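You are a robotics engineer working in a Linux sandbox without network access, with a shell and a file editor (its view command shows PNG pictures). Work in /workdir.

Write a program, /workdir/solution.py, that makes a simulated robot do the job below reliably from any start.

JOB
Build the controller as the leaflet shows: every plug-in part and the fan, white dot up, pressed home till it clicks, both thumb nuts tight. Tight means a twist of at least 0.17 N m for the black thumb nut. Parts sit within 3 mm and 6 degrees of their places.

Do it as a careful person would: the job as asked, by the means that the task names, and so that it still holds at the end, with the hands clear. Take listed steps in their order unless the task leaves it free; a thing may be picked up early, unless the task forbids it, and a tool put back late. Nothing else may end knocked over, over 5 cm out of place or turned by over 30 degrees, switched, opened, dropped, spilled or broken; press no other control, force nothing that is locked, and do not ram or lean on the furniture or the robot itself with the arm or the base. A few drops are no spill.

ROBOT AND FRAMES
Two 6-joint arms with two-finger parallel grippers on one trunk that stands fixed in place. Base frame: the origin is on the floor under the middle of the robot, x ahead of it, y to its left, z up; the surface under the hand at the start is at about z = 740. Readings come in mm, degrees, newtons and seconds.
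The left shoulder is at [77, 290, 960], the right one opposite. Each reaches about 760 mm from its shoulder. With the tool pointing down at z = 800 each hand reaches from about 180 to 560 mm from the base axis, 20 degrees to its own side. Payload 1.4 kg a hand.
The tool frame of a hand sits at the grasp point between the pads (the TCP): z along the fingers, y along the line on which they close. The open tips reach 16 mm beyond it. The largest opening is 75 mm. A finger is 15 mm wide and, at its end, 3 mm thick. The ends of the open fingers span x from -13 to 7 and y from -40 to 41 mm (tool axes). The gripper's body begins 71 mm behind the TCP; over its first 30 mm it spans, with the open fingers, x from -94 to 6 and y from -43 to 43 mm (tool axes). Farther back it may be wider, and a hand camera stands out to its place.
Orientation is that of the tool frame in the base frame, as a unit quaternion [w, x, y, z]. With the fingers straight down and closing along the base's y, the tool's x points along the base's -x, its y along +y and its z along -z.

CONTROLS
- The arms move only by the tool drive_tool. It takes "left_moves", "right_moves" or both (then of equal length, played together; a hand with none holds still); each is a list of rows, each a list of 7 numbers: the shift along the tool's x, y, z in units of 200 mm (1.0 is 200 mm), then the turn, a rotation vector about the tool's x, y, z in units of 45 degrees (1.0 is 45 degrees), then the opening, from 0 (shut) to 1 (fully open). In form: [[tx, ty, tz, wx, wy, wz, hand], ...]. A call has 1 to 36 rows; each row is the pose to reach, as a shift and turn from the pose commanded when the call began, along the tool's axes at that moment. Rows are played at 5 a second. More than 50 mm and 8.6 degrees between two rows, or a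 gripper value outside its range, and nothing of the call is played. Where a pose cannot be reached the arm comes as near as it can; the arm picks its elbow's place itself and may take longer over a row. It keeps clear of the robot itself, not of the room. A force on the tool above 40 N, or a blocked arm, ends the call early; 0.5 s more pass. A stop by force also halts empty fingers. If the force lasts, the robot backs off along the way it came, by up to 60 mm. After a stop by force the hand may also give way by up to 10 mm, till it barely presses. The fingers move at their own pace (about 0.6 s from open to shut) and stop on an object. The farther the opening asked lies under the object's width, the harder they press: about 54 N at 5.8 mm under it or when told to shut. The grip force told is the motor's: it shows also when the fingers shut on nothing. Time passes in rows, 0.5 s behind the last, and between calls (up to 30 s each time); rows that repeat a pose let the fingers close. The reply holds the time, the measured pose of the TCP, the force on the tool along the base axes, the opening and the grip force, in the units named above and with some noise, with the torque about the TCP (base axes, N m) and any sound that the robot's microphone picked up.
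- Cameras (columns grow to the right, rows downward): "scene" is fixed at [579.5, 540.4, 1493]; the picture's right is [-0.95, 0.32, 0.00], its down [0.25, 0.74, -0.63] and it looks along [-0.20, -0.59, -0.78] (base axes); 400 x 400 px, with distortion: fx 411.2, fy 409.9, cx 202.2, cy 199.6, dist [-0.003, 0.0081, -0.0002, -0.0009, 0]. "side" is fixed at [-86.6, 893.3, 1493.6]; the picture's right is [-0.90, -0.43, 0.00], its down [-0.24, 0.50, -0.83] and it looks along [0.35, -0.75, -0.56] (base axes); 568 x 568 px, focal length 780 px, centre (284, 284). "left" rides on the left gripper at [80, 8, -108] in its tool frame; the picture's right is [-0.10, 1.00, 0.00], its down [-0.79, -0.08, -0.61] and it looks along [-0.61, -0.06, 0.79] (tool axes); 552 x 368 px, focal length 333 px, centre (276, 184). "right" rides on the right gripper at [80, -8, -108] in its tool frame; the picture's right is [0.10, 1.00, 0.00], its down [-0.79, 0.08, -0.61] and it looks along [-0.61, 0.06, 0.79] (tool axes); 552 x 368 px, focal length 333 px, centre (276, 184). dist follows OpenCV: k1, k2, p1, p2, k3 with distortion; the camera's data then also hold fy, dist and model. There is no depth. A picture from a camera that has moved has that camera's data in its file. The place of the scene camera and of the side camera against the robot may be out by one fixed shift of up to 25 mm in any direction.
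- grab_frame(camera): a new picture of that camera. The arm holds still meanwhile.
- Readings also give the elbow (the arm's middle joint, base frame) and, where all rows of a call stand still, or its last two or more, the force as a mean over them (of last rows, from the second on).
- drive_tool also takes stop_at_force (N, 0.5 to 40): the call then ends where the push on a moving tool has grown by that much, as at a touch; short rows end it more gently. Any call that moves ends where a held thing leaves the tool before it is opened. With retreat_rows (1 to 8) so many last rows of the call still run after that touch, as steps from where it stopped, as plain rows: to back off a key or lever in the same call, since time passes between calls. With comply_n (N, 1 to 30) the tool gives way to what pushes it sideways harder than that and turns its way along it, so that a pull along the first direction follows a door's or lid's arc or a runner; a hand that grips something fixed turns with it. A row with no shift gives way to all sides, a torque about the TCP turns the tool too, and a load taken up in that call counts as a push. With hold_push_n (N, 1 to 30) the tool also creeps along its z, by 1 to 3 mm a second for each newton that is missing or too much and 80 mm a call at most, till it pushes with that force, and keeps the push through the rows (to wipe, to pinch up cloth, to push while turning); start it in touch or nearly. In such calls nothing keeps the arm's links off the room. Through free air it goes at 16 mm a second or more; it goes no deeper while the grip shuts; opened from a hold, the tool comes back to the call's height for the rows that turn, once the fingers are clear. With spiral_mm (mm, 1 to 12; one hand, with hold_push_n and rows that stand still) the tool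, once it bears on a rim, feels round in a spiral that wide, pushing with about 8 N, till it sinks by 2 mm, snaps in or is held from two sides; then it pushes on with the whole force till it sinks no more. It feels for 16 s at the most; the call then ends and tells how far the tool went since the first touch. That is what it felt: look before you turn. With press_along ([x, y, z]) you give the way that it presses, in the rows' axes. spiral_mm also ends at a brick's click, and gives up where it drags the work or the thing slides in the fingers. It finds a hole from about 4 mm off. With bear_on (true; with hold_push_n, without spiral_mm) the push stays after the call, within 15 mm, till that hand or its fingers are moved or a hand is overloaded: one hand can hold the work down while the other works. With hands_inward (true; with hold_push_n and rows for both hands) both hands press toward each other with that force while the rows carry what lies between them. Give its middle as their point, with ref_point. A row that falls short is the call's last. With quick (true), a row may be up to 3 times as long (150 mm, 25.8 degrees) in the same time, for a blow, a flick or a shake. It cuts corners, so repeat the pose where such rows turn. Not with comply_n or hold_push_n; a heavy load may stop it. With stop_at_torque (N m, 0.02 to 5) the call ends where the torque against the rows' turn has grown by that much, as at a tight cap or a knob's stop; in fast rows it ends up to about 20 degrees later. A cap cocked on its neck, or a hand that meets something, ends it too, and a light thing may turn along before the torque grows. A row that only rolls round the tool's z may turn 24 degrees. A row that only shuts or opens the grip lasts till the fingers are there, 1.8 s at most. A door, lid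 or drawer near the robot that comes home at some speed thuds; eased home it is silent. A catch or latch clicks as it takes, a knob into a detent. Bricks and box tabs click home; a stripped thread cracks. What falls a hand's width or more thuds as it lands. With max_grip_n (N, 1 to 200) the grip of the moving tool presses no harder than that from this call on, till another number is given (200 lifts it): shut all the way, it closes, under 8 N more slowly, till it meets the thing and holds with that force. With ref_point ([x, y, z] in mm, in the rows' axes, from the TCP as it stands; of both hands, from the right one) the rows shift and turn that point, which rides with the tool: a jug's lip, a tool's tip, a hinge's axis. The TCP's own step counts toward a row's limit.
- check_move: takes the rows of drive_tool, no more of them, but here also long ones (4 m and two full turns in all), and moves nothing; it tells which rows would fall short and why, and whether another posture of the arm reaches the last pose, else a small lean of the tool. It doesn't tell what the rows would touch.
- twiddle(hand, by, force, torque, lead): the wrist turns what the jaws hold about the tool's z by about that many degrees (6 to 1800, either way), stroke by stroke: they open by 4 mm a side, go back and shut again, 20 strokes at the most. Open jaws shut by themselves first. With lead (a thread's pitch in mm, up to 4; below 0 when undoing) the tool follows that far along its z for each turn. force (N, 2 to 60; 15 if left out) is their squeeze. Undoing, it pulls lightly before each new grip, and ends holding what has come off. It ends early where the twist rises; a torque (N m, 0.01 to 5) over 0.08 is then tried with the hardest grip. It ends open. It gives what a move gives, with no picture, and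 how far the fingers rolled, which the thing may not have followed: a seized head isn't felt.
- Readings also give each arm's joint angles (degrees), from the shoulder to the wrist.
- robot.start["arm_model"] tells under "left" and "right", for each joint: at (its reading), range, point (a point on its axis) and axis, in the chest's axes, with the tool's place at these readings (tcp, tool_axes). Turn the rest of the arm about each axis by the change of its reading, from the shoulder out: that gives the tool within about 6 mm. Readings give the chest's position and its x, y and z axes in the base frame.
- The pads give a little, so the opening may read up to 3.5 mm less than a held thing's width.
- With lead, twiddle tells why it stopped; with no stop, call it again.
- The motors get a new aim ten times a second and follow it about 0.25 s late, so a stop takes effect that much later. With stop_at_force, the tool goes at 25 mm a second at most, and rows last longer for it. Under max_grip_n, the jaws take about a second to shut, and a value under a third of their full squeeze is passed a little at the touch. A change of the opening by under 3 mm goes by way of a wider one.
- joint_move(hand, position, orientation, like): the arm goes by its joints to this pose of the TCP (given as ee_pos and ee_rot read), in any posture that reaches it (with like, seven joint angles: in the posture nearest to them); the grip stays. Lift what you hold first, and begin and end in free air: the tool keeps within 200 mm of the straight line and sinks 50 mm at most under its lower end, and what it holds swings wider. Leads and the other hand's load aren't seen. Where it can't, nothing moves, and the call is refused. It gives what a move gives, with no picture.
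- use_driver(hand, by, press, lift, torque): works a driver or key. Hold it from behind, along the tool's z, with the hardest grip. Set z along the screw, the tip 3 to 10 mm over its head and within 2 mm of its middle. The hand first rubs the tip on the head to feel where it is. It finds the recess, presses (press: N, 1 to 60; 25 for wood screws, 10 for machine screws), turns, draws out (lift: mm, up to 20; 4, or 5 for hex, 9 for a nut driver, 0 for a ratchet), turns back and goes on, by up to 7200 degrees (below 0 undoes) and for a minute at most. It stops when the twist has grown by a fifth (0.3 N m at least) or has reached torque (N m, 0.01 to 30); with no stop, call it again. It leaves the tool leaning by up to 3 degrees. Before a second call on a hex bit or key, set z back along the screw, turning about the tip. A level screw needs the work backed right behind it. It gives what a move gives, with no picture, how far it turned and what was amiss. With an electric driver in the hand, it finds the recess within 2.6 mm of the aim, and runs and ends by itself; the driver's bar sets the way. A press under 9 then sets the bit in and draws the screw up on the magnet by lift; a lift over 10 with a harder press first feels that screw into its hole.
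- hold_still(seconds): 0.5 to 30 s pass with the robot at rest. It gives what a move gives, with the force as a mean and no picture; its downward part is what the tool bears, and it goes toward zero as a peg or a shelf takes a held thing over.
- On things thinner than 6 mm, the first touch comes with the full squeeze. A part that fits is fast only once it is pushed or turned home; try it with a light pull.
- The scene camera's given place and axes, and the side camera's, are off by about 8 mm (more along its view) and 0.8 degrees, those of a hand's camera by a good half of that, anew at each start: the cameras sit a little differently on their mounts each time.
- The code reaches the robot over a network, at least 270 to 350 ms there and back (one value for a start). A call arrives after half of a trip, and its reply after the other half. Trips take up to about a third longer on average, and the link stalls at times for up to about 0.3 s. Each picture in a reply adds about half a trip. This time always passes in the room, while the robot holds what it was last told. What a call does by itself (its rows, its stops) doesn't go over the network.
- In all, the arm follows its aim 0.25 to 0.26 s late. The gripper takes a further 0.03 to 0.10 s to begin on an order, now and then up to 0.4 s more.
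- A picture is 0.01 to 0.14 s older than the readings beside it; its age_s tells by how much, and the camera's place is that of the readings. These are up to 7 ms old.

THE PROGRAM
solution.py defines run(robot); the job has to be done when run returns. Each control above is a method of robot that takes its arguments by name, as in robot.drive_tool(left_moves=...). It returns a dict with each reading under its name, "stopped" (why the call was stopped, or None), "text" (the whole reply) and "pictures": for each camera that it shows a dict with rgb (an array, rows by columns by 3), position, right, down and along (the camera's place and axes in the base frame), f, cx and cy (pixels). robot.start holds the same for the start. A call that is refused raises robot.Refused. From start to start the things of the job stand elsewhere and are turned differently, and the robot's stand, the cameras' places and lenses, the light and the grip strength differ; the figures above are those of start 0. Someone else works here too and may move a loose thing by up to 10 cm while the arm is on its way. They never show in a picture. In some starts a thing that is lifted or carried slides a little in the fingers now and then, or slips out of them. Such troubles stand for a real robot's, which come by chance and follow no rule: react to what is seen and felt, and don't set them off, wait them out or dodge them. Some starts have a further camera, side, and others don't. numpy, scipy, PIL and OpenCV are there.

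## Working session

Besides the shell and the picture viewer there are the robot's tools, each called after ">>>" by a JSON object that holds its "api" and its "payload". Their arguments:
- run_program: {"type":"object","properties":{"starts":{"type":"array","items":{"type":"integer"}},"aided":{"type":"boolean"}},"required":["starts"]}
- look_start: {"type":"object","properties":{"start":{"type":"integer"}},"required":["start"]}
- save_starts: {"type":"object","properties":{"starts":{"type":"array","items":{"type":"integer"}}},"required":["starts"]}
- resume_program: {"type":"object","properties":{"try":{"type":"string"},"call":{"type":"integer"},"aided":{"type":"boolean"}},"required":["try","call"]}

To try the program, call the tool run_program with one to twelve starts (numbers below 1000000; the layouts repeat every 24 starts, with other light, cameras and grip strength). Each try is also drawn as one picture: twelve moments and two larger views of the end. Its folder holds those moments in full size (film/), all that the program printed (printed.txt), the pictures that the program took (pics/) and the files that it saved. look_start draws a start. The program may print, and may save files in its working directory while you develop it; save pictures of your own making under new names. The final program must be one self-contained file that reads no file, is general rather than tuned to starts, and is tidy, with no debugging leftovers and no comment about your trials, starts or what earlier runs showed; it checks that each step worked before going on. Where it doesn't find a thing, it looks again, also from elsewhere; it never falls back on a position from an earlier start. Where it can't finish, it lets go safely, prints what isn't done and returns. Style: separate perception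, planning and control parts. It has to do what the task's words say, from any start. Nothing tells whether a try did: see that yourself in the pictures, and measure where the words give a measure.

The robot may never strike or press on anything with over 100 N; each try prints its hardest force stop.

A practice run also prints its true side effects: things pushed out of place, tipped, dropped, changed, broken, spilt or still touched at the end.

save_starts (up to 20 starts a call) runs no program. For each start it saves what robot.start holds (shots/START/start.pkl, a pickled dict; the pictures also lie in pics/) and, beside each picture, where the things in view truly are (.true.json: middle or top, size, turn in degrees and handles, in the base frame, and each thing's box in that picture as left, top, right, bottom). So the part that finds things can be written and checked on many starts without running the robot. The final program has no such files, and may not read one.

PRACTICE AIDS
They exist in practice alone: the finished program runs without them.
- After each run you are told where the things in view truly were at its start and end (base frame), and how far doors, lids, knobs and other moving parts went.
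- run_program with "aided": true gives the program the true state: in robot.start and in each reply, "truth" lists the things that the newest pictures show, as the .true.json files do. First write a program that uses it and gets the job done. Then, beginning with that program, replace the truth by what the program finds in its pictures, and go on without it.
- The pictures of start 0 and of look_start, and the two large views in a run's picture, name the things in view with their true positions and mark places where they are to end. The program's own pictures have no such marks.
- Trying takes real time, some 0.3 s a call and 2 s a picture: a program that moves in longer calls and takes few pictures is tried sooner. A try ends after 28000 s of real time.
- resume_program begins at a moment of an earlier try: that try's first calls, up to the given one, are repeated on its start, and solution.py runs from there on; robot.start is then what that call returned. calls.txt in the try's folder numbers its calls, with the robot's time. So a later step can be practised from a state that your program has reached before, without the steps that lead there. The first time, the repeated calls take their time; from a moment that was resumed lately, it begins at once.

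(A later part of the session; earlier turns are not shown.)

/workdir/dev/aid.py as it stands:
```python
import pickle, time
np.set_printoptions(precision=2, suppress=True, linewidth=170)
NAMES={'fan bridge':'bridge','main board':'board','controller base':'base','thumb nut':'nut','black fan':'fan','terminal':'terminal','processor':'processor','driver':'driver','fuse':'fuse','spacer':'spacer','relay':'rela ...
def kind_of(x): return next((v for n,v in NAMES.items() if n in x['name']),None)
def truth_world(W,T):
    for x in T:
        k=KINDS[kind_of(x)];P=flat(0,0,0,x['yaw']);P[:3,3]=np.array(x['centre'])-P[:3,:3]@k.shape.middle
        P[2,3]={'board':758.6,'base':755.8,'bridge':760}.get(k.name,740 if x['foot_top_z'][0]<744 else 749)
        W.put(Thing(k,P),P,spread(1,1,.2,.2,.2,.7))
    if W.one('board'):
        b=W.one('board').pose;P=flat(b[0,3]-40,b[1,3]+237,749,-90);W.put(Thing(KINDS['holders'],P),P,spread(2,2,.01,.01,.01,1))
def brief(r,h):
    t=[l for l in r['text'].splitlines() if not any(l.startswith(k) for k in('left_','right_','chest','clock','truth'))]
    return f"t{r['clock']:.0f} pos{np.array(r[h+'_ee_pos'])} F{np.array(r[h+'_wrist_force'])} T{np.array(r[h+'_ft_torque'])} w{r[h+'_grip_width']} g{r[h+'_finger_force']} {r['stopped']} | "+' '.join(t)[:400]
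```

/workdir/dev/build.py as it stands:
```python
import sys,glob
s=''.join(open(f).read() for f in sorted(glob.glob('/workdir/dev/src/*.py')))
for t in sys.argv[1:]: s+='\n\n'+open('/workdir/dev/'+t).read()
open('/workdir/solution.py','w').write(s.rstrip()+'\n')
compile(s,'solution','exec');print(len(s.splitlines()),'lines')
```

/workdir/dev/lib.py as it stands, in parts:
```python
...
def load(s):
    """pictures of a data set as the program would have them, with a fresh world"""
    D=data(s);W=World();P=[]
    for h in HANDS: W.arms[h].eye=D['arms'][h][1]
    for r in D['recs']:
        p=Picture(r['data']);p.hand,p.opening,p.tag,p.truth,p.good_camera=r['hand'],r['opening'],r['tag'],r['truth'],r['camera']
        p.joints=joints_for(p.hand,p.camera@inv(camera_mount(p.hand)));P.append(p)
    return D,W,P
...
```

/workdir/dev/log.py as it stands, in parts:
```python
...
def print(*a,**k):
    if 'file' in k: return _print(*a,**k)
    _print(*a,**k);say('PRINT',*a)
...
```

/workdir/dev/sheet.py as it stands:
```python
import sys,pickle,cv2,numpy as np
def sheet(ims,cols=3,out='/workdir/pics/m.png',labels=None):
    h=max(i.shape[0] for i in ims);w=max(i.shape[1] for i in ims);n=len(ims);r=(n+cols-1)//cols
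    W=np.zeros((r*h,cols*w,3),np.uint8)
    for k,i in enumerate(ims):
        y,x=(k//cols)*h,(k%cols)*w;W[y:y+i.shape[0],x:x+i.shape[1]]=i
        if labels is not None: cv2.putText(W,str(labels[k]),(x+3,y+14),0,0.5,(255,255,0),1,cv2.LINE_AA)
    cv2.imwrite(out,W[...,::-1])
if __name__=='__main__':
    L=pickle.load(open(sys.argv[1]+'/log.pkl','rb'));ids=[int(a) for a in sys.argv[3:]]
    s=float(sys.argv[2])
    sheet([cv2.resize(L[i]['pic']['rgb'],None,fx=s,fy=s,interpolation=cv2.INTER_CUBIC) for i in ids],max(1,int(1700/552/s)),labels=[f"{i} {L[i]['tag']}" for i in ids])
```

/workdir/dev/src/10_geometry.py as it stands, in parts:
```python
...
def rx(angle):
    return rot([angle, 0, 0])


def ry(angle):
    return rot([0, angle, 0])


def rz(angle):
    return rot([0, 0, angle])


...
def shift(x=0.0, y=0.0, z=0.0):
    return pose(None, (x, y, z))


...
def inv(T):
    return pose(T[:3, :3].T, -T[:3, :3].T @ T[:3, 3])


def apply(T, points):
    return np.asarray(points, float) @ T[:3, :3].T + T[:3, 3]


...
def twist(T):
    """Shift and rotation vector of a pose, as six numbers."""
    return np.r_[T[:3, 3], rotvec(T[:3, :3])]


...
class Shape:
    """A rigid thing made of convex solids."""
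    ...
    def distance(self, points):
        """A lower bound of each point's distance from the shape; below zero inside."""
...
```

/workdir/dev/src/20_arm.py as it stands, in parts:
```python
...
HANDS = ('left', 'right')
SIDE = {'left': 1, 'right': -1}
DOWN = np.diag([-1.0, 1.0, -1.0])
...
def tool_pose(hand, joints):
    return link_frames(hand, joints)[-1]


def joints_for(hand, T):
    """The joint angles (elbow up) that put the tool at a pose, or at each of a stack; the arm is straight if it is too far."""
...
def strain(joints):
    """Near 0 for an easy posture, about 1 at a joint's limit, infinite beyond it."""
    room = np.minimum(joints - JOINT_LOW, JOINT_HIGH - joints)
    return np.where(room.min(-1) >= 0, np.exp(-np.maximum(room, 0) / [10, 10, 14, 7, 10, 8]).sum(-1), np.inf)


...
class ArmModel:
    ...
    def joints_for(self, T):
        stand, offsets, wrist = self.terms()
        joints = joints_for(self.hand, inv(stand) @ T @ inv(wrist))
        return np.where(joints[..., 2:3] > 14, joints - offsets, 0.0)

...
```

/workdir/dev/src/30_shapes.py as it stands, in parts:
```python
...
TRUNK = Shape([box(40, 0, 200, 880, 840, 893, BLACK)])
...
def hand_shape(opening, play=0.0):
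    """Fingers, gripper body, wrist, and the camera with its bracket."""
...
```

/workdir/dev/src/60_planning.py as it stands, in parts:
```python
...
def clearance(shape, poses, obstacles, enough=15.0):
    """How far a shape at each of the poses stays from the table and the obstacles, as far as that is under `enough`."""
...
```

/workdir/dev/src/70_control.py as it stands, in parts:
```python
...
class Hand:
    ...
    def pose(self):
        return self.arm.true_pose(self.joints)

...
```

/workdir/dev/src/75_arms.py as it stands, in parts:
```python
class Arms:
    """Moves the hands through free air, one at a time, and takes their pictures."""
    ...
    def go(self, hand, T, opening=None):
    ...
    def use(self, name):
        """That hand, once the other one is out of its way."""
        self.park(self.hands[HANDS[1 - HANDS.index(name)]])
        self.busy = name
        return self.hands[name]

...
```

```bash
cd /workdir; cut -c1-170 runs/020_start26/log.txt | sed -n 13,62p
```

```text
   look#10 c24 r  
   look#11 c26 r  
  enter fan [ 476. -328.  759.] m1.97  [err [ 4.6 -7.5 -0.3] y-1 t0/0]
  enter nut [ 273. -408.  747.] m1.98  [err [ 2.5 -3.6  0. ] y0 t0/0]
  enter nut [ 454. -411.  756.] m1.93  [err [ 3.1 -7.3 -0. ] y0 t0/0]
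  enter driver [366. 114. 759.] m1.90  [err [11.3 -5.3 -0.4] y-1 t0/0]
  enter driver [442.  55. 759.] m1.81  [err [10.3 -6.4 -0.4] y-2 t0/2]
  enter driver [619.  -7. 759.] m1.47  [err [ 9.3 -9.1 -0.4] y-1 t0/0]
  enter fuse [371.  16. 759.] m1.72  [err [ 9.5 -5.3 -0.2] y-4 t0/0]
  enter relay [467.  -0. 760.] m1.55  [err [ 9.3 -7.3 -0. ] y-3 t0/3]
  enter terminal [ 458. -271.  760.] m1.92  [err [ 4.9 -6.7 -0.2] y-1 t0/0]
  enter terminal [ 267. -148.  751.] m1.61  [err [ 6.6 -4.1 -0.2] y-1 t0/0]
  enter spacer [328.  94. 762.] m2.17  [err [ 9.5 -5.   0. ] y0 t0/0]
  enter spacer [318.  44. 762.] m2.09  [err [ 9.5 -5.5  0. ] y0 t0/0]
   look#12 c29 l hol89 dri80 
   look#13 c31 l dri77 
   identify processor [638. 103. 756.] -> [638. 100. 753.] merit 1.45 tilt 19
  enter processor [638. 101. 753.] m1.45  [err [14.2 -9.4 -2. ] y-1 t19/20]
== board c31 t68 cpu23
   look#14 c34 r bas77 boa87 pro80 dri56 
  pick c34 right final=True w26.0 at[ 563. -174.  783.] lean20 q[16. 57. 65. 39. 97. 15.] grasp[10.   4.5 24.2]
   look#15 c36 r boa91 dri78 
   shut w25.7 off [ 0.2  0.8 -0.7]  [err [ 7.4 -8.6  0. ] y-1 t0/0]
   look#16 c49 r *boa83 pro59  [err [ 7.7 -5.8 -1. ] y-1 t0/0]
   look#17 c53 r *boa83 pro63 dri64  [err [ 7.9 -5.9 -0.3] y-1 t0/0]
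    push4 c54 [ 0.1 -0.2 43.3] y0.2 F[ 0  0 -1] Tz-0.01 w25.7  
    push4 c55 [ 0.2 -0.1 18.9] y0.2 F[ 2  0 -2] Tz0.0 w25.7  
    push4 c56 [-0.2  0.6  0.3] y0.1 F[0 1 4] Tz0.01 w25.7  
    push5 c57 [-0.2  0.6  0.2] y0.1 F[0 0 5] Tz-0.05 w25.7  
   look#18 c61 r boa88 bas61 hol95 pro52 rel75 ter82 dri64 
   left at [-0.7  0.6 -0.   0.  -0.1  0.1] True  [err [ 8.1 -7.  -0.3] y-1 t0/0]
== processor c61 t124 cpu26
   look#19 c64 l hol89 dri86 
   look#20 c66 l dri77 
   identify processor [637. 100. 754.] -> [638. 101. 754.] merit 1.49 tilt 19
  enter processor [638. 101. 754.] m1.49  [err [12.9 -8.7 -1.3] y-1 t19/20]
PRINT Trying again: there is no way to take the processor.
== processor c67 t141 cpu30
   look#21 c69 l dri87 hol88 
   look#22 c71 l dri78 
   identify processor [638. 101. 754.] -> [638. 100. 753.] merit 1.44 tilt 18
  enter processor [638. 101. 754.] m1.44  [err [13.2 -9.  -1.3] y-0 t20/20]
PRINT Trying again: there is no way to take the processor.
== processor c72 t151 cpu33
   look#23 c74 l dri85 
   look#24 c76 l dri76 
   identify processor [638. 101. 754.] -> [637. 100. 754.] merit 1.49 tilt 19
  enter processor [637. 101. 754.] m1.49  [err [12.2 -9.3 -0.8] y-1 t20/20]
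PRINT Trying again: there is no way to take the processor.
== processor c77 t160 cpu36
```

```bash
cd /workdir; cut -c1-150 runs/020_start0/log.txt | sed -n '135,400p' | grep -v -E "^   look#[0-9]+ c[0-9]+ . [a-z]|identify|enter" | cut -c1-135; ls -la --time-style=full-iso runs/020_start0/state26.pkl runs/020_start0/pics.pkl
```

```text
    push25 c255 [-2.3  1.6  4. ] y-0.3 F[0 1 8] Tz-0.02 w14.4  [0.0, 0.8, 0.0]
    push30 c256 [-1.5 -0.3 -1.7] y-0.0 F[-3 -2 28] Tz0.02 w14.4  
   look#57 c261 r *rel74 bas71 boa77 ter82  [err [ -3.6 -10.6  -1.3] y-2 t1/0]
   look#58 c265 r *rel71 boa78 bas74 ter81  [err [ -4.  -10.6  -1.5] y-2 t1/1]
   look#59 c269 r *rel76 boa81/9 bas71 ter79  [err [ -3.4 -10.6  -1.4] y-2 t1/1]
    push25 c273 [-1.7 -1.3 -2.1] y0.3 F[0 0 5] Tz0.0 w14.4  5 (right hand): it sank and bears again, or is held from two sides [-0.1, 0
   left at [0.4 0.3 0.  0.1 0.  0.6] True  [err [ -4.2 -11.2  -0.1] y-1 t0/0]
== terminal c277 t530 cpu63
   look#61 c279 r  
  pick c282 left final=True w12.3 at[441. 196. 778.] lean20 q[ 12.  35. 107.  26.  73. -51.] grasp[-5.   0.  28.6]
   shut w12.0 off [ 0.7  0.7 -0.6]  [err [  4.4 -11.   -0.2] y-1 t0/0]
   look#64 c296 l *ter59 bas95 boa83 bri87 spa61 nut86 nut88  [err [-4.2 -9.2  0.4] y-0 t1/2]
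   look#65 c299 l *ter69 bas92 boa85 bri85 fan95 nut87 nut85  [err [-3.5 -9.5 -0.3] y-0 t5/1]
   look#66 c303 l *ter60 bas72 boa61 bri89 fan95 spa58 nut90 nut92  [err [-3.4 -8.8 -0.4] y-0 t1/4]
    push25 c307 [ 0.3 -3.2 -1.8] y-0.0 F[-3  2  3] Tz-0.03 w11.9  5 (left hand): it sank and bears again, or is held from two sides [-0
   left at [ 0.2 -0.5  0.  -0.4  0.1  0.2] True  [err [ -3.4 -10.3  -0.1] y-1 t0/3]
== terminal c311 t594 cpu68
  pick c315 right final=True w12.3 at[302. -75. 767.] lean0 q[ 37.  33. 114.  31.  87.  67.] grasp[ 0.   0.  27.3]
   shut w11.9 off [ 0.5 -0.1 -0.7]  [err [-2.6 -7.4 -0.4] y-1 t0/0]
   look#71 c330 r *ter54 bas81 boa76 spa60  [err [-4.7 -8.8 -2. ] y-2 t0/1]
   look#72 c332 r *ter59 bas84 boa80 spa57  [err [-4.2 -8.9 -1.1] y-2 t1/0]
    push25 c336 [ 0.8 -0.  -1.4] y-0.0 F[-1  1  4] Tz0.01 w11.9  5 (right hand): it sank and bears again, or is held from two sides [0.
   left at [-0.6  0.  -0.9  0.1 -0.2 -0. ] True  [err [-5.2 -8.4 -1.5] y-2 t1/0]
== spacer c340 t651 cpu73
   look#74 c342 r  
  pick c345 right final=True w14.0 at[352. 191. 793.] lean30 q[60. 59. 61. 28. 87. -0.] grasp[-4.5  0.  43.7]
   shut w12.8 off [-0.8 -0.1 -1.2]  [err [ 4.7 -8.9  0.2] y0 t0/0]
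   look#77 c360 r *spa65 boa80 bas83 hol93  [err [ -4.7 -10.4  -0.9] y0 t1/1]
   look#78 c364 r *spa65 boa83 bas83 hol96  [err [ -5.1 -10.3  -0.6] y0 t1/1]
    push4 c366 [-0.2 -1.  46.5]  F[ 0 -1  6] Tz0.02 w12.8  
    push4 c367 [-0.4 -0.9 46.9]  F[ 0 -1  6] Tz-0.02 w12.8  
    push4 c368 [-0.  -0.7 46.8]  F[-2  0  3] Tz-0.04 w12.8  
    push4 c369 [-0.3 -0.7 46.8]  F[0 0 5] Tz-0.02 w12.8  
    push4 c370 [-0.  -0.5 46.8]  F[ 1 -1  7] Tz0.01 w12.8  
   look#79 c374 r *spa66 boa83 bas80 hol96  [err [ -4.4 -10.6  -0.7] y0 t1/1]
    push4 c377 [-0.4 -1.2 46.5]  F[-1 -1  4] Tz-0.01 w12.8  
    push4 c378 [-0.9 -1.  46.5]  F[0 0 6] Tz-0.01 w12.8  
    push4 c379 [-0.9 -0.9 46.7]  F[ 0 -1  6] Tz0.03 w12.8  
    push4 c380 [ 0.  -0.6 46.7]  F[0 0 4] Tz-0.02 w12.8  
    push4 c381 [ 0.1 -0.2 46.9]  F[ 1 -1  6] Tz-0.01 w12.8  
   look#80 c385 r *spa58 boa82 bas82 hol95  [err [ -4.9 -10.   -0.5] y0 t0/1]
    push4 c388 [ 0.  -0.2 42.2]  F[-1  0  0] Tz0.0 w12.8  
    push4 c389 [-0.1 -0.5 17. ]  F[0 0 0] Tz0.02 w12.8  
    push4 c390 [-0.9 -0.8  0.7]  F[-1 -2  7] Tz0.0 w12.8  
    push5 c391 [-0.9 -0.8  0.7]  F[ 0 -1  6] Tz-0.04 w12.8  
   left at [ 0.1 -0.   0.9  0.1  0.2  0. ] True  [err [-5.1 -9.8  0.2] y0 t0/0]
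== spacer c395 t778 cpu83
  pick c399 right final=True w14.0 at[ 312. -207.  785.] lean15 q[ 20.  16. 135.  23.  73. -69.] grasp[-2.3  0.  45.2]
   shut w12.2 off [-0.4 -0.1 -0.2]  [err [-5.7 -8.8  0.1] y0 t0/0]
   look#85 c411 r *spa46 hol96  [err [ -0.1 -11.1  -0.9] y0 t1/0]
   look#86 c414 r *spa34 hol97  [err [  0.  -11.2  -0.6] y0 t0/0]
    push4 c417 [-0.1  0.5 41.7]  F[0 0 0] Tz0.0 w12.2  
    push4 c418 [-0.9  0.1 15.4]  F[0 0 0] Tz-0.03 w12.1  
    push4 c419 [-0.8  0.5 -0.5]  F[0 1 7] Tz0.03 w12.1  
    push5 c420 [-0.8  0.5 -0.6]  F[-1  0  4] Tz-0.04 w12.1  
   left at [ 0.5 -0.   0.9  0.  -0.1  0.1] True  [err [ -1.  -11.4   0.7] y0 t0/0]
== bridge c424 t837 cpu96
  pick c426 right final=True w50.0 at[ 369. -319.  770.] lean5 q[ -8.  27. 123.  28.  93.  83.] grasp[-1.   0.   9.9]
   shut w49.0 off [ 0.  -0.3 -1.1]  [err [ -7.9 -10.5   0.7] y-1 t0/0]
   look#90 c441 r *bri63 bas98  [err [-2.1 -9.6  0.1] y-1 t0/0]
   look#91 c445 r *bri63 bas99  [err [ -2.1 -10.3   0. ] y-1 t0/1]
    push4 c448 [-0.2 -0.1  1.2] y0.3 F[-1 -1  4] Tz0.06 w49.0  
    push5 c449 [-0.5 -0.2  1.1] y0.3 F[-2 -1  4] Tz0.03 w49.0  
   left at [ 0.2  0.1  0.5 -0.1 -0.3  0.1] True  [err [-3.1 -9.8 -0.5] y-1 t0/0]
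== nut c453 t884 cpu99
   look#94 c457 r  
  pick c457 right final=True w23.7 at[ 568. -275.  769.] lean0 q[  8.  66.  52.  61.  87. -92.] grasp[-0.   0.  19.8]
   shut w22.6 off [-0.   1.4 -0.2]  [err [ -5.8 -15.4   0.2] y0 t0/0]
   ! c466 F[-1  0  1] Tz-0.03 w0.0  6 (right hand): the held thing left the tool 
PRINT Trying again: a thing has slipped out of the fingers.
  SEARCH nut
   look#99 c476 r  
  search -> True
== nut c478 t951 cpu112
   look#101 c480 r  
   look#102 c482 r  
  pick c482 right final=True w23.7 at[ 576. -379.  772.] lean0 q[ -3.  70.  42.  66.  87. -94.] grasp[ 0.   0.  22.8]
   shut w23.4 off [ 0.1 -0.1  0.2]  [err [ -7.9 -15.6   0.1] y0 t0/0]
   look#104 c496 r *nut55 bas95 boa73/23 bri62 hol89  [err [ -4.7 -10.2  -0.7] y0 t0/0]
    push4 c499 [ 0.9 -0.6  7.3]  F[0 1 6] Tz-0.03 w23.3  
    turn28 [ 0.2 -0.4  6.7] F[ 0 -1  6] Tz0.05 w23.0  
    turn28 [-0.5 -0.3  6.1] F[2 1 1] Tz0.05 w22.2  
    turn28 [0.1 0.1 5. ] F[2 2 0] Tz0.05 w22.3  
    turn28 [ 0.5 -0.   4.8] F[1 0 0] Tz0.04 w22.4  
    turn28 [ 0.1 -0.1  4. ] F[0 1 0] Tz0.05 w22.6  
    turn28 [-0.1 -0.3  4.2] F[2 1 4] Tz0.06 w22.8  
    turn28 [0.2 0.1 2.9] F[2 1 1] Tz0.03 w23.2  
    turn28 [ 0.3 -0.4  2.2] F[0 0 2] Tz0.04 w23.6  
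    turn28 [ 0.6 -0.3  1.3] F[-2 -1 -2] Tz0.03 w23.8  
   ! c544 F[-2  0 -1] Tz-0.09 w23.6  25 (right hand): the torque grew by the amount asked 
    turn28 [ 0.2 -0.8  1.7] F[-2  0 -1] Tz-0.09 w23.6  25 (right hand): the torque grew by the amount asked 
    turn3 [ 0.9 -0.4  1.8] F[2 0 4] Tz0.08 w23.6  
    turn3 [ 0.9 -0.4  1.6] F[1 0 3] Tz0.13 w23.6  
    turn3 [ 1.2 -0.3  1.7] F[2 0 3] Tz0.19 w23.6  
    turn3 [ 0.9 -0.3  1.8] F[2 1 4] Tz0.23 w23.6  
    turn3 [ 0.7 -0.2  1.8] F[-1  0  0] Tz0.17 w23.6  
    turn3 [ 0.5 -0.4  1.4] F[-2  0  0] Tz0.19 w23.6  
    turn3 [ 1.2 -0.6  1.1] F[-2 -1  0] Tz0.08 w22.2  
    turn3 [ 1.1 -0.6  1.2] F[-2 -1  0] Tz0.28 w22.2  
    turn3 [ 1.4 -0.6  1.1] F[-3 -1  0] Tz0.37 w22.2  
   left at [ 0.1  0.6  0.7 -0.1  0.   0. ] True  [err [ -4.7 -10.3  -1.3] y0 t0/0]
== nut c570 t1163 cpu121
   look#106 c572 r  
  pick c574 right final=False w23.7 at[ 560. -202.  766.] lean35 q[ 26.  69.  57.  53. 122. -87.] grasp[-10.8   0.   -3.6] to[313. 260.
   shut w22.0 off [-2.4  0.1  0.8]  [err [ -5.  -15.3  -0.8] y0 t180/180]
   ! c585 F[-1 -2  2] Tz-0.01 w22.0  right hand out of reach, approached as far as the arm can: row 20 (row 20: the arm would meet the 
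   go miss 64 [307. 258. 786.] [ 72.  60.  57.  31. 134.  57.]
   look#109 c586 r *nut79 hol90  [err [ 5.4 -9.3 -0.4] y0 t91/90]
   ! c587 F[ 0 -2  1] Tz0.03 w22.0  right hand out of reach, approached as far as the arm can: row 1 (row 1: the arm would meet the rob
    push4 c588 [-212.6  -88.   -19.3]  F[0 0 0] Tz0.01 w22.0  
== nut c591 t1215 cpu138
   look#110 c593 r  
   look#111 c595 r  
   look#112 c598 l  
  pick c598 left final=False w23.7 at[355. 227. 764.] lean38 q[ 3. 64. 74. 77. 71. -2.] grasp[-12.1   0.   19.3] to[390. 260. 740.] til
   shut w23.6 off [ 0.   0.4 -0.5]  [err [ 4.3 -7.7  0.4] y0 t90/90]
   look#114 c609 l *nut98  [err [  5.9 -10.3  -0.3] y0 t1/1]
    push4 c611 [-255.2  -34.2  -75.4]  F[0 0 4] Tz0.0 w23.6  
== nut c614 t1274 cpu153
  pick c618 left final=True w23.7 at[392. 263. 763.] lean0 q[  4.  39. 105.  37.  89.   4.] grasp[ 0.   0.  22.8]
   shut w23.5 off [ 0.7 -0.1 -1. ]  [err [  6.2 -10.2  -0.1] y0 t0/0]
   look#118 c630 l *nut75 bas99 boa98 hol95  [err [ -0.2 -10.8  -0.4] y0 t1/1]
   look#119 c634 l *nut77 bas99 boa99 hol96  [err [  0.1 -10.6  -1. ] y0 t1/0]
   look#120 c636 l *nut77 bas98 boa96 hol96  [err [  0.2 -10.4  -0.6] y0 t0/0]
    push4 c639 [-0.5 -1.4  6.1]  F[-1  1  6] Tz-0.02 w23.5  
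    turn28 [-0.8 -0.7  5.7] F[ 1 -1  4] Tz0.02 w23.4  
    turn28 [-0.9 -0.8  4.5] F[-1  0  2] Tz0.0 w22.7  
    turn28 [-0.5 -1.1  3.6] F[0 0 0] Tz0.02 w22.2  
    turn28 [-1.1 -0.4  3.1] F[1 0 1] Tz0.03 w22.4  
    turn28 [-0.8 -1.   4.2] F[1 0 4] Tz0.03 w22.9  
    turn28 [-0.8 -0.7  2.3] F[ 3 -1  3] Tz0.04 w23.4  
    turn28 [-0.3 -0.9  1.3] F[ 1 -1  1] Tz0.03 w23.6  
    turn28 [-0.4 -0.6  2. ] F[0 0 2] Tz0.07 w23.8  
    turn28 [-0.5 -1.2  0.5] F[ 1 -1  1] Tz0.04 w23.6  
   ! c684 F[-2  3  0] Tz-0.07 w23.0  26 (left hand): the torque grew by the amount asked 
    turn28 [-0.8 -1.1 -0.6] F[-2  3  0] Tz-0.07 w23.0  26 (left hand): the torque grew by the amount asked 
    turn3 [-0.7 -0.9 -0.3] F[ 1 -1  0] Tz0.07 w23.0  
    turn3 [-0.5 -1.  -0.3] F[ 1 -1  1] Tz0.02 w22.9  
    turn3 [-0.4 -1.1 -0.3] F[ 1 -2  0] Tz0.03 w22.8  
    turn3 [-0.1 -1.1 -0.5] F[-1  1  0] Tz0.15 w23.0  
    turn3 [-0.6 -0.6 -0.7] F[0 1 0] Tz0.18 w23.0  
    turn3 [-0.7 -0.6 -0.8] F[-1  0  0] Tz0.16 w23.0  
    turn3 [-0.6  0.  -0.4] F[-1  0  0] Tz0.17 w23.0  
    turn3 [-0.2  0.2 -0.3] F[-1  0  0] Tz0.3 w23.0  
    turn3 [-0.2  0.6 -0.3] F[-1  1  0] Tz0.32 w23.0  
    turn3 [-0.1  0.7 -0.2] F[0 0 0] Tz0.41 w23.0  
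   left at [ 0.3  1.4  0.7 -0.   0.3  0.7] True  [err [ -2.2 -11.9  -0.9] y0 t1/0]
== fan c712 t1496 cpu167
   look#122 c715 r  
   look#123 c717 r  
  pick c717 right final=True w39.6 at[ 440. -283.  775.] lean5 q[  5.  40.  98.  35.  85. -31.] grasp[-1.5  0.  26. ]
   shut w38.9 off [-0.2  0.5 -0.1]  [err [ -6.5 -11.4  -0.1] y-1 t0/0]
   look#125 c729 r *fan79 bri82 boa54 bas0 hol91/33  [err [ -2.9 -10.9  -0.2] y-1 t1/1]
   look#126 c731 r *fan79 bri74 boa56 bas0 hol92  [err [ -2.8 -11.9  -0.3] y-1 t1/1]
    push25 c735 [ 2.5  1.2 -0.8] y0.1 F[4 2 7] Tz0.05 w38.9  5 (right hand): it sank and bears again, or is held from two sides [0.9, 1
   left at [-0.4  0.9  0.8 -0.5  0.3  0.1] True  [err [ -3.8 -11.    1.6] y-2 t0/0]
PRINT The controller is built.
END c740 t1548 cpu172
-rw-r--r-- 1 agent agent 35176526 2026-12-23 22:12:03.658045919 +0000 runs/020_start0/pics.pkl
-rw-r--r-- 1 agent agent   213909 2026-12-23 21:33:34.866385222 +0000 runs/020_start0/state26.pkl
```

View /workdir/runs/020_start0/film.png

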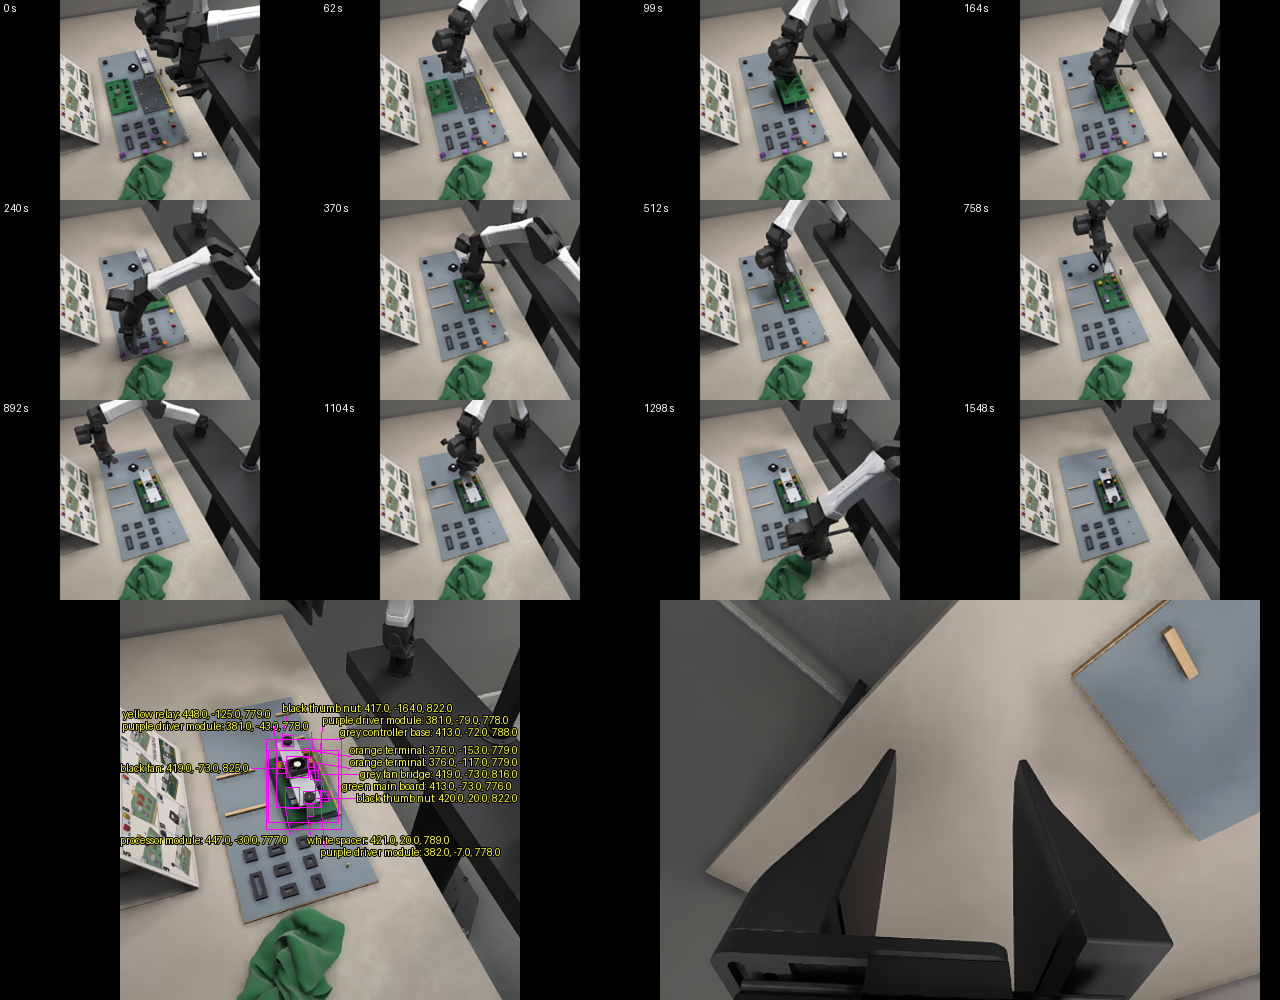

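```bash
cd /workdir; for d in runs/019_start* runs/020_start26; do echo $d $(ls -l --time-style=full-iso $d/pics | sed -n '2p;$p' | awk '{print substr($7,1,8)}') $(ls -l --time-style=full-iso $d/log.txt | awk '{print substr($7,1,8)}') $(tail -1 $d/calls.txt); done; grep -c . runs/020_start0/calls.txt; awk '{d=$2-p; p=$2; t[$4]+=d; n[$4]++} END{for(k in t) print k,n[k],t[k]}' runs/020_start0/calls.txt; du -sh runs/020_start0; rm runs/020_start0/pics/*.json 2>/dev/null
```

```text
runs/019_start26 00:00:00 00:00:00 20:45:13 79 169.9 s grab_frame
runs/019_start30 00:00:00 00:00:00 20:46:14 81 176.7 s grab_frame
runs/019_start32 00:00:00 00:00:00 20:46:50 79 156.7 s grab_frame
runs/019_start33 00:00:00 00:00:00 20:46:19 81 178.2 s grab_frame
runs/019_start34 00:00:00 00:00:00 20:46:03 79 164.3 s grab_frame
runs/019_start36 00:00:00 00:00:00 20:45:21 81 177.4 s grab_frame
runs/019_start42 00:00:00 00:00:00 20:45:37 82 194.6 s grab_frame
runs/019_start43 00:00:00 00:00:00 20:45:16 79 171.5 s grab_frame
runs/019_start45 00:00:00 00:00:00 20:46:02 79 163.9 s grab_frame
runs/019_start46 00:00:00 00:00:00 20:47:05 79 169.1 s grab_frame
runs/020_start26 00:00:00 00:00:00 21:37:31 125 256.1 s drive_tool
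740
drive_tool 612 1497.5
grab_frame 128 50.2
76M	runs/020_start0
```

```bash
cd /workdir/dev; cat > t11.py <<'E'
def run(robot):
    A=Arms(robot);rng=np.random.default_rng(0);out=[]
    for name in HANDS:
        hand=A.use(name);A.go(hand,pose(DOWN,[380,100*SIDE[name],900]),20);s=SIDE[name];n=0
        while n<130:
            T=pose(rz(rng.uniform(-180,180))@rx(rng.uniform(-20,20))@ry(rng.uniform(-50,50))@DOWN,[rng.uniform(170,340),s*rng.uniform(-300,420),rng.uniform(755,860)])
            q=joints_for(name,T)
            if not np.isfinite(strain(q)): continue
            c=clearance(hand_shape(20),T[None],[(TRUNK,np.eye(4))],90)[0]
            room=min(TRUNK.distance(apply(T,hand_shape(20).points)).min(),200)
            if not -5<room<(70 if s*T[1,3]>-150 else 130): continue
            n+=1;q0=joints_for(name,hand.aim);mid=joints_for(name,shift(60,0,0)@T);mid=mid if np.isfinite(strain(mid)) else q
            way=[tool_pose(name,q0+(mid-q0)*k/4) for k in(1,2,3,4)]+[T]
            rows=[[*(twist(inv(hand.aim)@W)/([200]*3+[45]*3)).tolist(),.27] for W in way]
            try: r=robot.check_move(**{name+'_moves':rows})['text']
            except robot.Refused as e: r='REF '+str(e)
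            out.append((name,T,q,room,r))
    pickle.dump(out,open('probe.pkl','wb'))
E
python3 build.py aid.py t11.py
```

```text
2179 lines
```

>>> {"api": "run_program", "payload": {"starts": [0], "aided": true}}

```text
start 0: the program ran to its end; ended at 116 s after 264 calls; force stops 0; side effects: none; picture: runs/021_start0/film.png
truly, at the start (base frame, mm): grey controller base middle [411.0, -73.0, 788.0], turned -90.0 degrees; green main board middle [551.0, -105.0, 768.0], turned -90.0 degrees; white spacer middle [350.0, 204.0, 771.0], turned 10.0 degrees; white spacer middle [318.0, -196.0, 762.0], turned 159.0 degrees; grey fan bridge middle [377.0, -309.0, 761.0], turned -90.0 degrees; processor module middle [325.0, 287.0, 749.0], turned -14.0 degrees; purple driver module middle [522.0, 210.0, 759.0], turned 82.0 degrees; purple driver module middle [607.0, 195.0, 759.0], turned 104.0 degrees; purple driver module middle [473.0, 159.0, 759.0], turned 160.0 degrees; yellow relay middle [358.0, 67.0, 760.0], turned -130.0 degrees; red fuse middle [375.0, 136.0, 759.0], turned -20.0 degrees; orange terminal middle [304.0, -67.0, 751.0], turned -30.0 degrees; orange terminal middle [439.0, 202.0, 760.0], turned 117.0 degrees; black thumb nut middle [573.0, -259.0, 756.0], turned -153.0 degrees; black thumb nut middle [583.0, -364.0, 756.0], turned 148.0 degrees; black fan middle [448.0, -271.0, 759.0], turned 37.0 degrees
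truly, at the end (base frame, mm): grey controller base middle [411.0, -73.0, 788.0], turned -90.0 degrees; green main board middle [551.0, -105.0, 768.0], turned -90.0 degrees; white spacer middle [350.0, 204.0, 771.0], turned 10.0 degrees; white spacer middle [318.0, -196.0, 762.0], turned 159.0 degrees; grey fan bridge middle [377.0, -309.0, 761.0], turned -90.0 degrees; processor module middle [325.0, 287.0, 749.0], turned -14.0 degrees; purple driver module middle [522.0, 210.0, 759.0], turned 82.0 degrees; purple driver module middle [607.0, 195.0, 759.0], turned 104.0 degrees; purple driver module middle [473.0, 159.0, 759.0], turned 160.0 degrees; yellow relay middle [358.0, 67.0, 760.0], turned -130.0 degrees; red fuse middle [375.0, 136.0, 759.0], turned -20.0 degrees; orange terminal middle [304.0, -67.0, 751.0], turned -30.0 degrees; orange terminal middle [439.0, 202.0, 760.0], turned 117.0 degrees; black thumb nut middle [573.0, -259.0, 756.0], turned -153.0 degrees; black thumb nut middle [583.0, -364.0, 756.0], turned 148.0 degrees; black fan middle [448.0, -271.0, 759.0], turned 37.0 degrees
```

```bash
cd /workdir; cat > dev/p2.py <<'E'
from lib import *
out=pickle.load(open('runs/021_start0/probe.pkl','rb'))
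print([o[4][:250] for o in out if 'body' in o[4]][:2], set(o[4][:40] for o in out))
H=hand_shape(20);names=['f']*8+['body','wrist','cam','brk']
R=[]
for name,T,q,room,r in out:
    bad='row 5' in r and 'body' in r[r.index('row 5'):]
    d=[TRUNK.distance(apply(T,Shape([s]).points)).min() for s in H.solids[8:]]
    R.append((room,bad,name,T,q,d,r))
R.sort(key=lambda x:x[0])
for lo in range(-10,130,10):
    some=[x for x in R if lo<=x[0]<lo+10];print(lo,len(some),sum(x[1] for x in some),end=' | ')
print()
for room,bad,name,T,q,d,r in R:
    if (bad and room>22) or (not bad and room<14): print('BAD' if bad else 'ok ',name[0],round(room),T[:3,3].round(),q.round(),np.round(d),re.findall(r'short by [\d.]+ mm and [\d.]+',r)[-1:])
E
python3 dev/p2.py | cut -c1-330 | head -70
```

```text
["left hand would fall short: row 5 (row 5: the arm would meet the robot's body; short by 29.0 mm and 0.0 degrees; no clear posture reaches the last pose from here; it does with the tool turned by [-30.0, -1.0, 0.0] degrees about the base axes)", "left hand would fall short: row 5 (row 5: the arm would meet the robot's body; sho
-10 12 6 | 0 34 14 | 10 33 5 | 20 34 1 | 30 40 0 | 40 23 0 | 50 39 0 | 60 39 0 | 70 1 0 | 80 1 0 | 90 2 0 | 100 1 0 | 110 1 0 | 120 0 0 | 
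ok  r -4 [ 209. -110.  847.] [ 56. -14. 150.  20. 107.  53.] [23. 46. -4. 21.] []
ok  r -4 [216. -54. 811.] [ 63.   7. 141.  10.  91. -38.] [-4. 16. 47. 39.] []
ok  l -3 [188. 153. 852.] [ 60. -27. 157.  28.  91. -50.] [-2. 50. 35. 48.] []
ok  r -3 [267.  31. 801.] [ 62.  49.  77.  69. 114.  92.] [70. 85. -3. 30.] []
ok  r -1 [239. 160. 829.] [ 69.  38.  91.  32.  77. -90.] [ -1.  37. 168.  98.] []
ok  r -1 [280. 103. 853.] [ 76.  60.  55.  77. 120. -74.] [ -1.  25. 132.  71.] []
ok  r 1 [298. 127. 839.] [ 70.  59.  52.  67. 130.  61.] [87. 70.  1. 24.] []
ok  r 2 [ 274. -199.  854.] [ 58.   8. 142.  42. 123. -98.] [  1.  23. 139.  74.] []
ok  l 2 [225. -99. 806.] [ 64.  41.  89.  50.  96. 102.] [38. 69.  2. 21.] []
ok  l 2 [219. 396. 823.] [-41.  -3. 146.  31.  74. -20.] [31. 55.  2. 24.] []
ok  r 2 [ 256. -207.  801.] [ 26.   6. 142.  30. 104.  63.] [65. 90.  2. 36.] []
ok  l 4 [291. 313. 803.] [ -9.  -4. 155.   6.  76. -24.] [86. 81.  4. 34.] []
ok  l 4 [245. -34. 827.] [ 66.  33.  97.  49.  87. -70.] [  4.  43. 143.  94.] []
ok  r 5 [ 205. -334.  812.] [-41.   3. 150.  34.  72.  27.] [ 4. 33. 30. 32.] []
ok  l 5 [226. 247. 811.] [ 17.  -3. 149.  29.  84. -23.] [41. 75.  5. 24.] []
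ok  l 5 [ 251. -114.  771.] [62. 72. 40. 81. 95. 74.] [ 95. 122.   5.  43.] []
ok  r 5 [ 264. -156.  782.] [ 58.  18. 144.  13. 112. -61.] [ 5. 15. 91. 64.] []
ok  r 5 [ 213. -128.  786.] [ 37.  14. 140.  33.  60. -95.] [  5.  54. 137. 102.] []
ok  r 6 [193. 235. 806.] [71. 55. 68. 40. 88. 94.] [21. 52.  6. 21.] []
ok  l 6 [266. 403. 837.] [-38.   2. 138.  32.  68. -20.] [74. 85.  6. 30.] []
ok  l 7 [201.   3. 795.] [ 47.  24. 129.  21.  41. -92.] [  7.  59. 144. 108.] []
ok  l 8 [254. 317. 826.] [-18.   2. 142.  34.  69. -19.] [88. 97.  8. 28.] []
ok  r 8 [181. -34. 857.] [ 54.  -1. 139.  25.  84.  79.] [ 8. 49. 54. 69.] []
ok  r 8 [242. 186. 797.] [ 74.  58.  60.  46.  97. -32.] [ 8. 31. 78. 63.] []
ok  r 9 [205. -78. 860.] [ 64.  24. 108.  66.  87. -69.] [ 16.  52. 116.  78.] []
ok  r 9 [229. 219. 758.] [ 75.  52.  90.  -1.  95. -16.] [ 9. 10. 37. 44.] []
ok  l 11 [267.  82. 766.] [ 38.  24. 132.  11.  79.  20.] [ 95. 121.  11.  48.] []
ok  l 12 [ 186. -224.  797.] [66. 57. 69. 38. 72. 83.] [36. 73. 12. 19.] []
ok  l 13 [180. 197. 856.] [ 33.  -9. 142.  60.  97. 112.] [24. 62. 41. 60.] []
ok  r 13 [295. 108. 830.] [  73.   33.  114.    5.  115. -112.] [ 18.  13. 152.  79.] []
ok  r 14 [272. 152. 771.] [ 72.  69.  47.  67.  97. -77.] [ 14.  42. 166. 103.] []
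ok  l 14 [ 226. -114.  765.] [ 67.  42.  99.  20.  77. -40.] [14. 47. 95. 81.] []
BAD r 26 [293. 242. 764.] [ 71.  62.  67.  16. 115.  41.] [69. 42. 28. 26.] ['short by 12.0 mm and 0.0']
```

```bash
cd /workdir; cat >> dev/p2.py <<'E'
print('----')
for room,bad,name,T,q,d,r in R:
    if bad and room>6: print('BAD',name[0],round(room),T[:3,3].round(),q.round(),np.round(d),re.findall(r'short by [\d.]+ mm and [\d.]+',r)[-1:])
T=tool_pose('right',np.array([72,60,57,31,134,57.]));print(T[:3,3],[TRUNK.distance(apply(T,Shape([s]).points)).min().round() for s in H.solids[8:]])
E
python3 dev/p2.py | sed -n '/----/,$p'; grep -n "go miss" -B1 runs/020_start0/log.txt | cut -c1-260
```

```text
----
BAD l 6 [ 250. -202.  783.] [ 70.  45.  99.  -7. 101.  33.] [34. 37.  7.  5.] ['short by 35.0 mm and 0.0']
BAD l 6 [204. 369. 776.] [-39.   3. 156.  18.  87.  40.] [ 6. 28. 12. 29.] ['short by 7.0 mm and 0.0']
BAD r 7 [173.   2. 828.] [ 70.  27. 107.  52. 105.  72.] [ 8. 32.  7. 29.] ['short by 5.0 mm and 0.0']
BAD r 7 [ 248. -160.  762.] [ 61.  30. 134.  28. 111. -70.] [  9.   7. 111.  66.] ['short by 21.0 mm and 0.0']
BAD l 9 [203. 187. 761.] [ 62.  46. 120.  51. 108. -35.] [ 9. 18. 55. 49.] ['short by 16.0 mm and 0.0']
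BAD l 11 [ 226. -255.  773.] [73. 53. 88. -7. 96. 23.] [12. 23. 27. 11.] ['short by 30.0 mm and 0.0']
BAD l 11 [276.  58. 775.] [ 57.  25. 127.  26. 120. 105.] [52. 47. 11. 33.] ['short by 12.0 mm and 0.0']
BAD r 13 [ 306. -118.  812.] [ 51.  17. 131.  24. 131.  69.] [82. 65. 13. 37.] ['short by 9.0 mm and 0.0']
BAD l 17 [173. 218. 859.] [ 19. -24. 152.  44.  79.  10.] [22. 61. 48. 69.] ['short by 53.0 mm and 0.0']
BAD l 20 [ 173. -181.  812.] [68. 54. 66. 55. 79. 85.] [20. 56. 31. 34.] ['short by 4.0 mm and 0.0']
BAD r 26 [293. 242. 764.] [ 71.  62.  67.  16. 115.  41.] [69. 42. 28. 26.] ['short by 12.0 mm and 0.0']
[326.95 233.66 835.59] [np.float32(99.0), np.float32(57.0), np.float32(27.0), np.float32(43.0)]
284-   ! c585 F[-1 -2  2] Tz-0.01 w22.0  right hand out of reach, approached as far as the arm can: row 20 (row 20: the arm would meet the robot's body; short by 24.0 mm and 6.0 degrees)
285:   go miss 64 [307. 258. 786.] [ 72.  60.  57.  31. 134.  57.]
```

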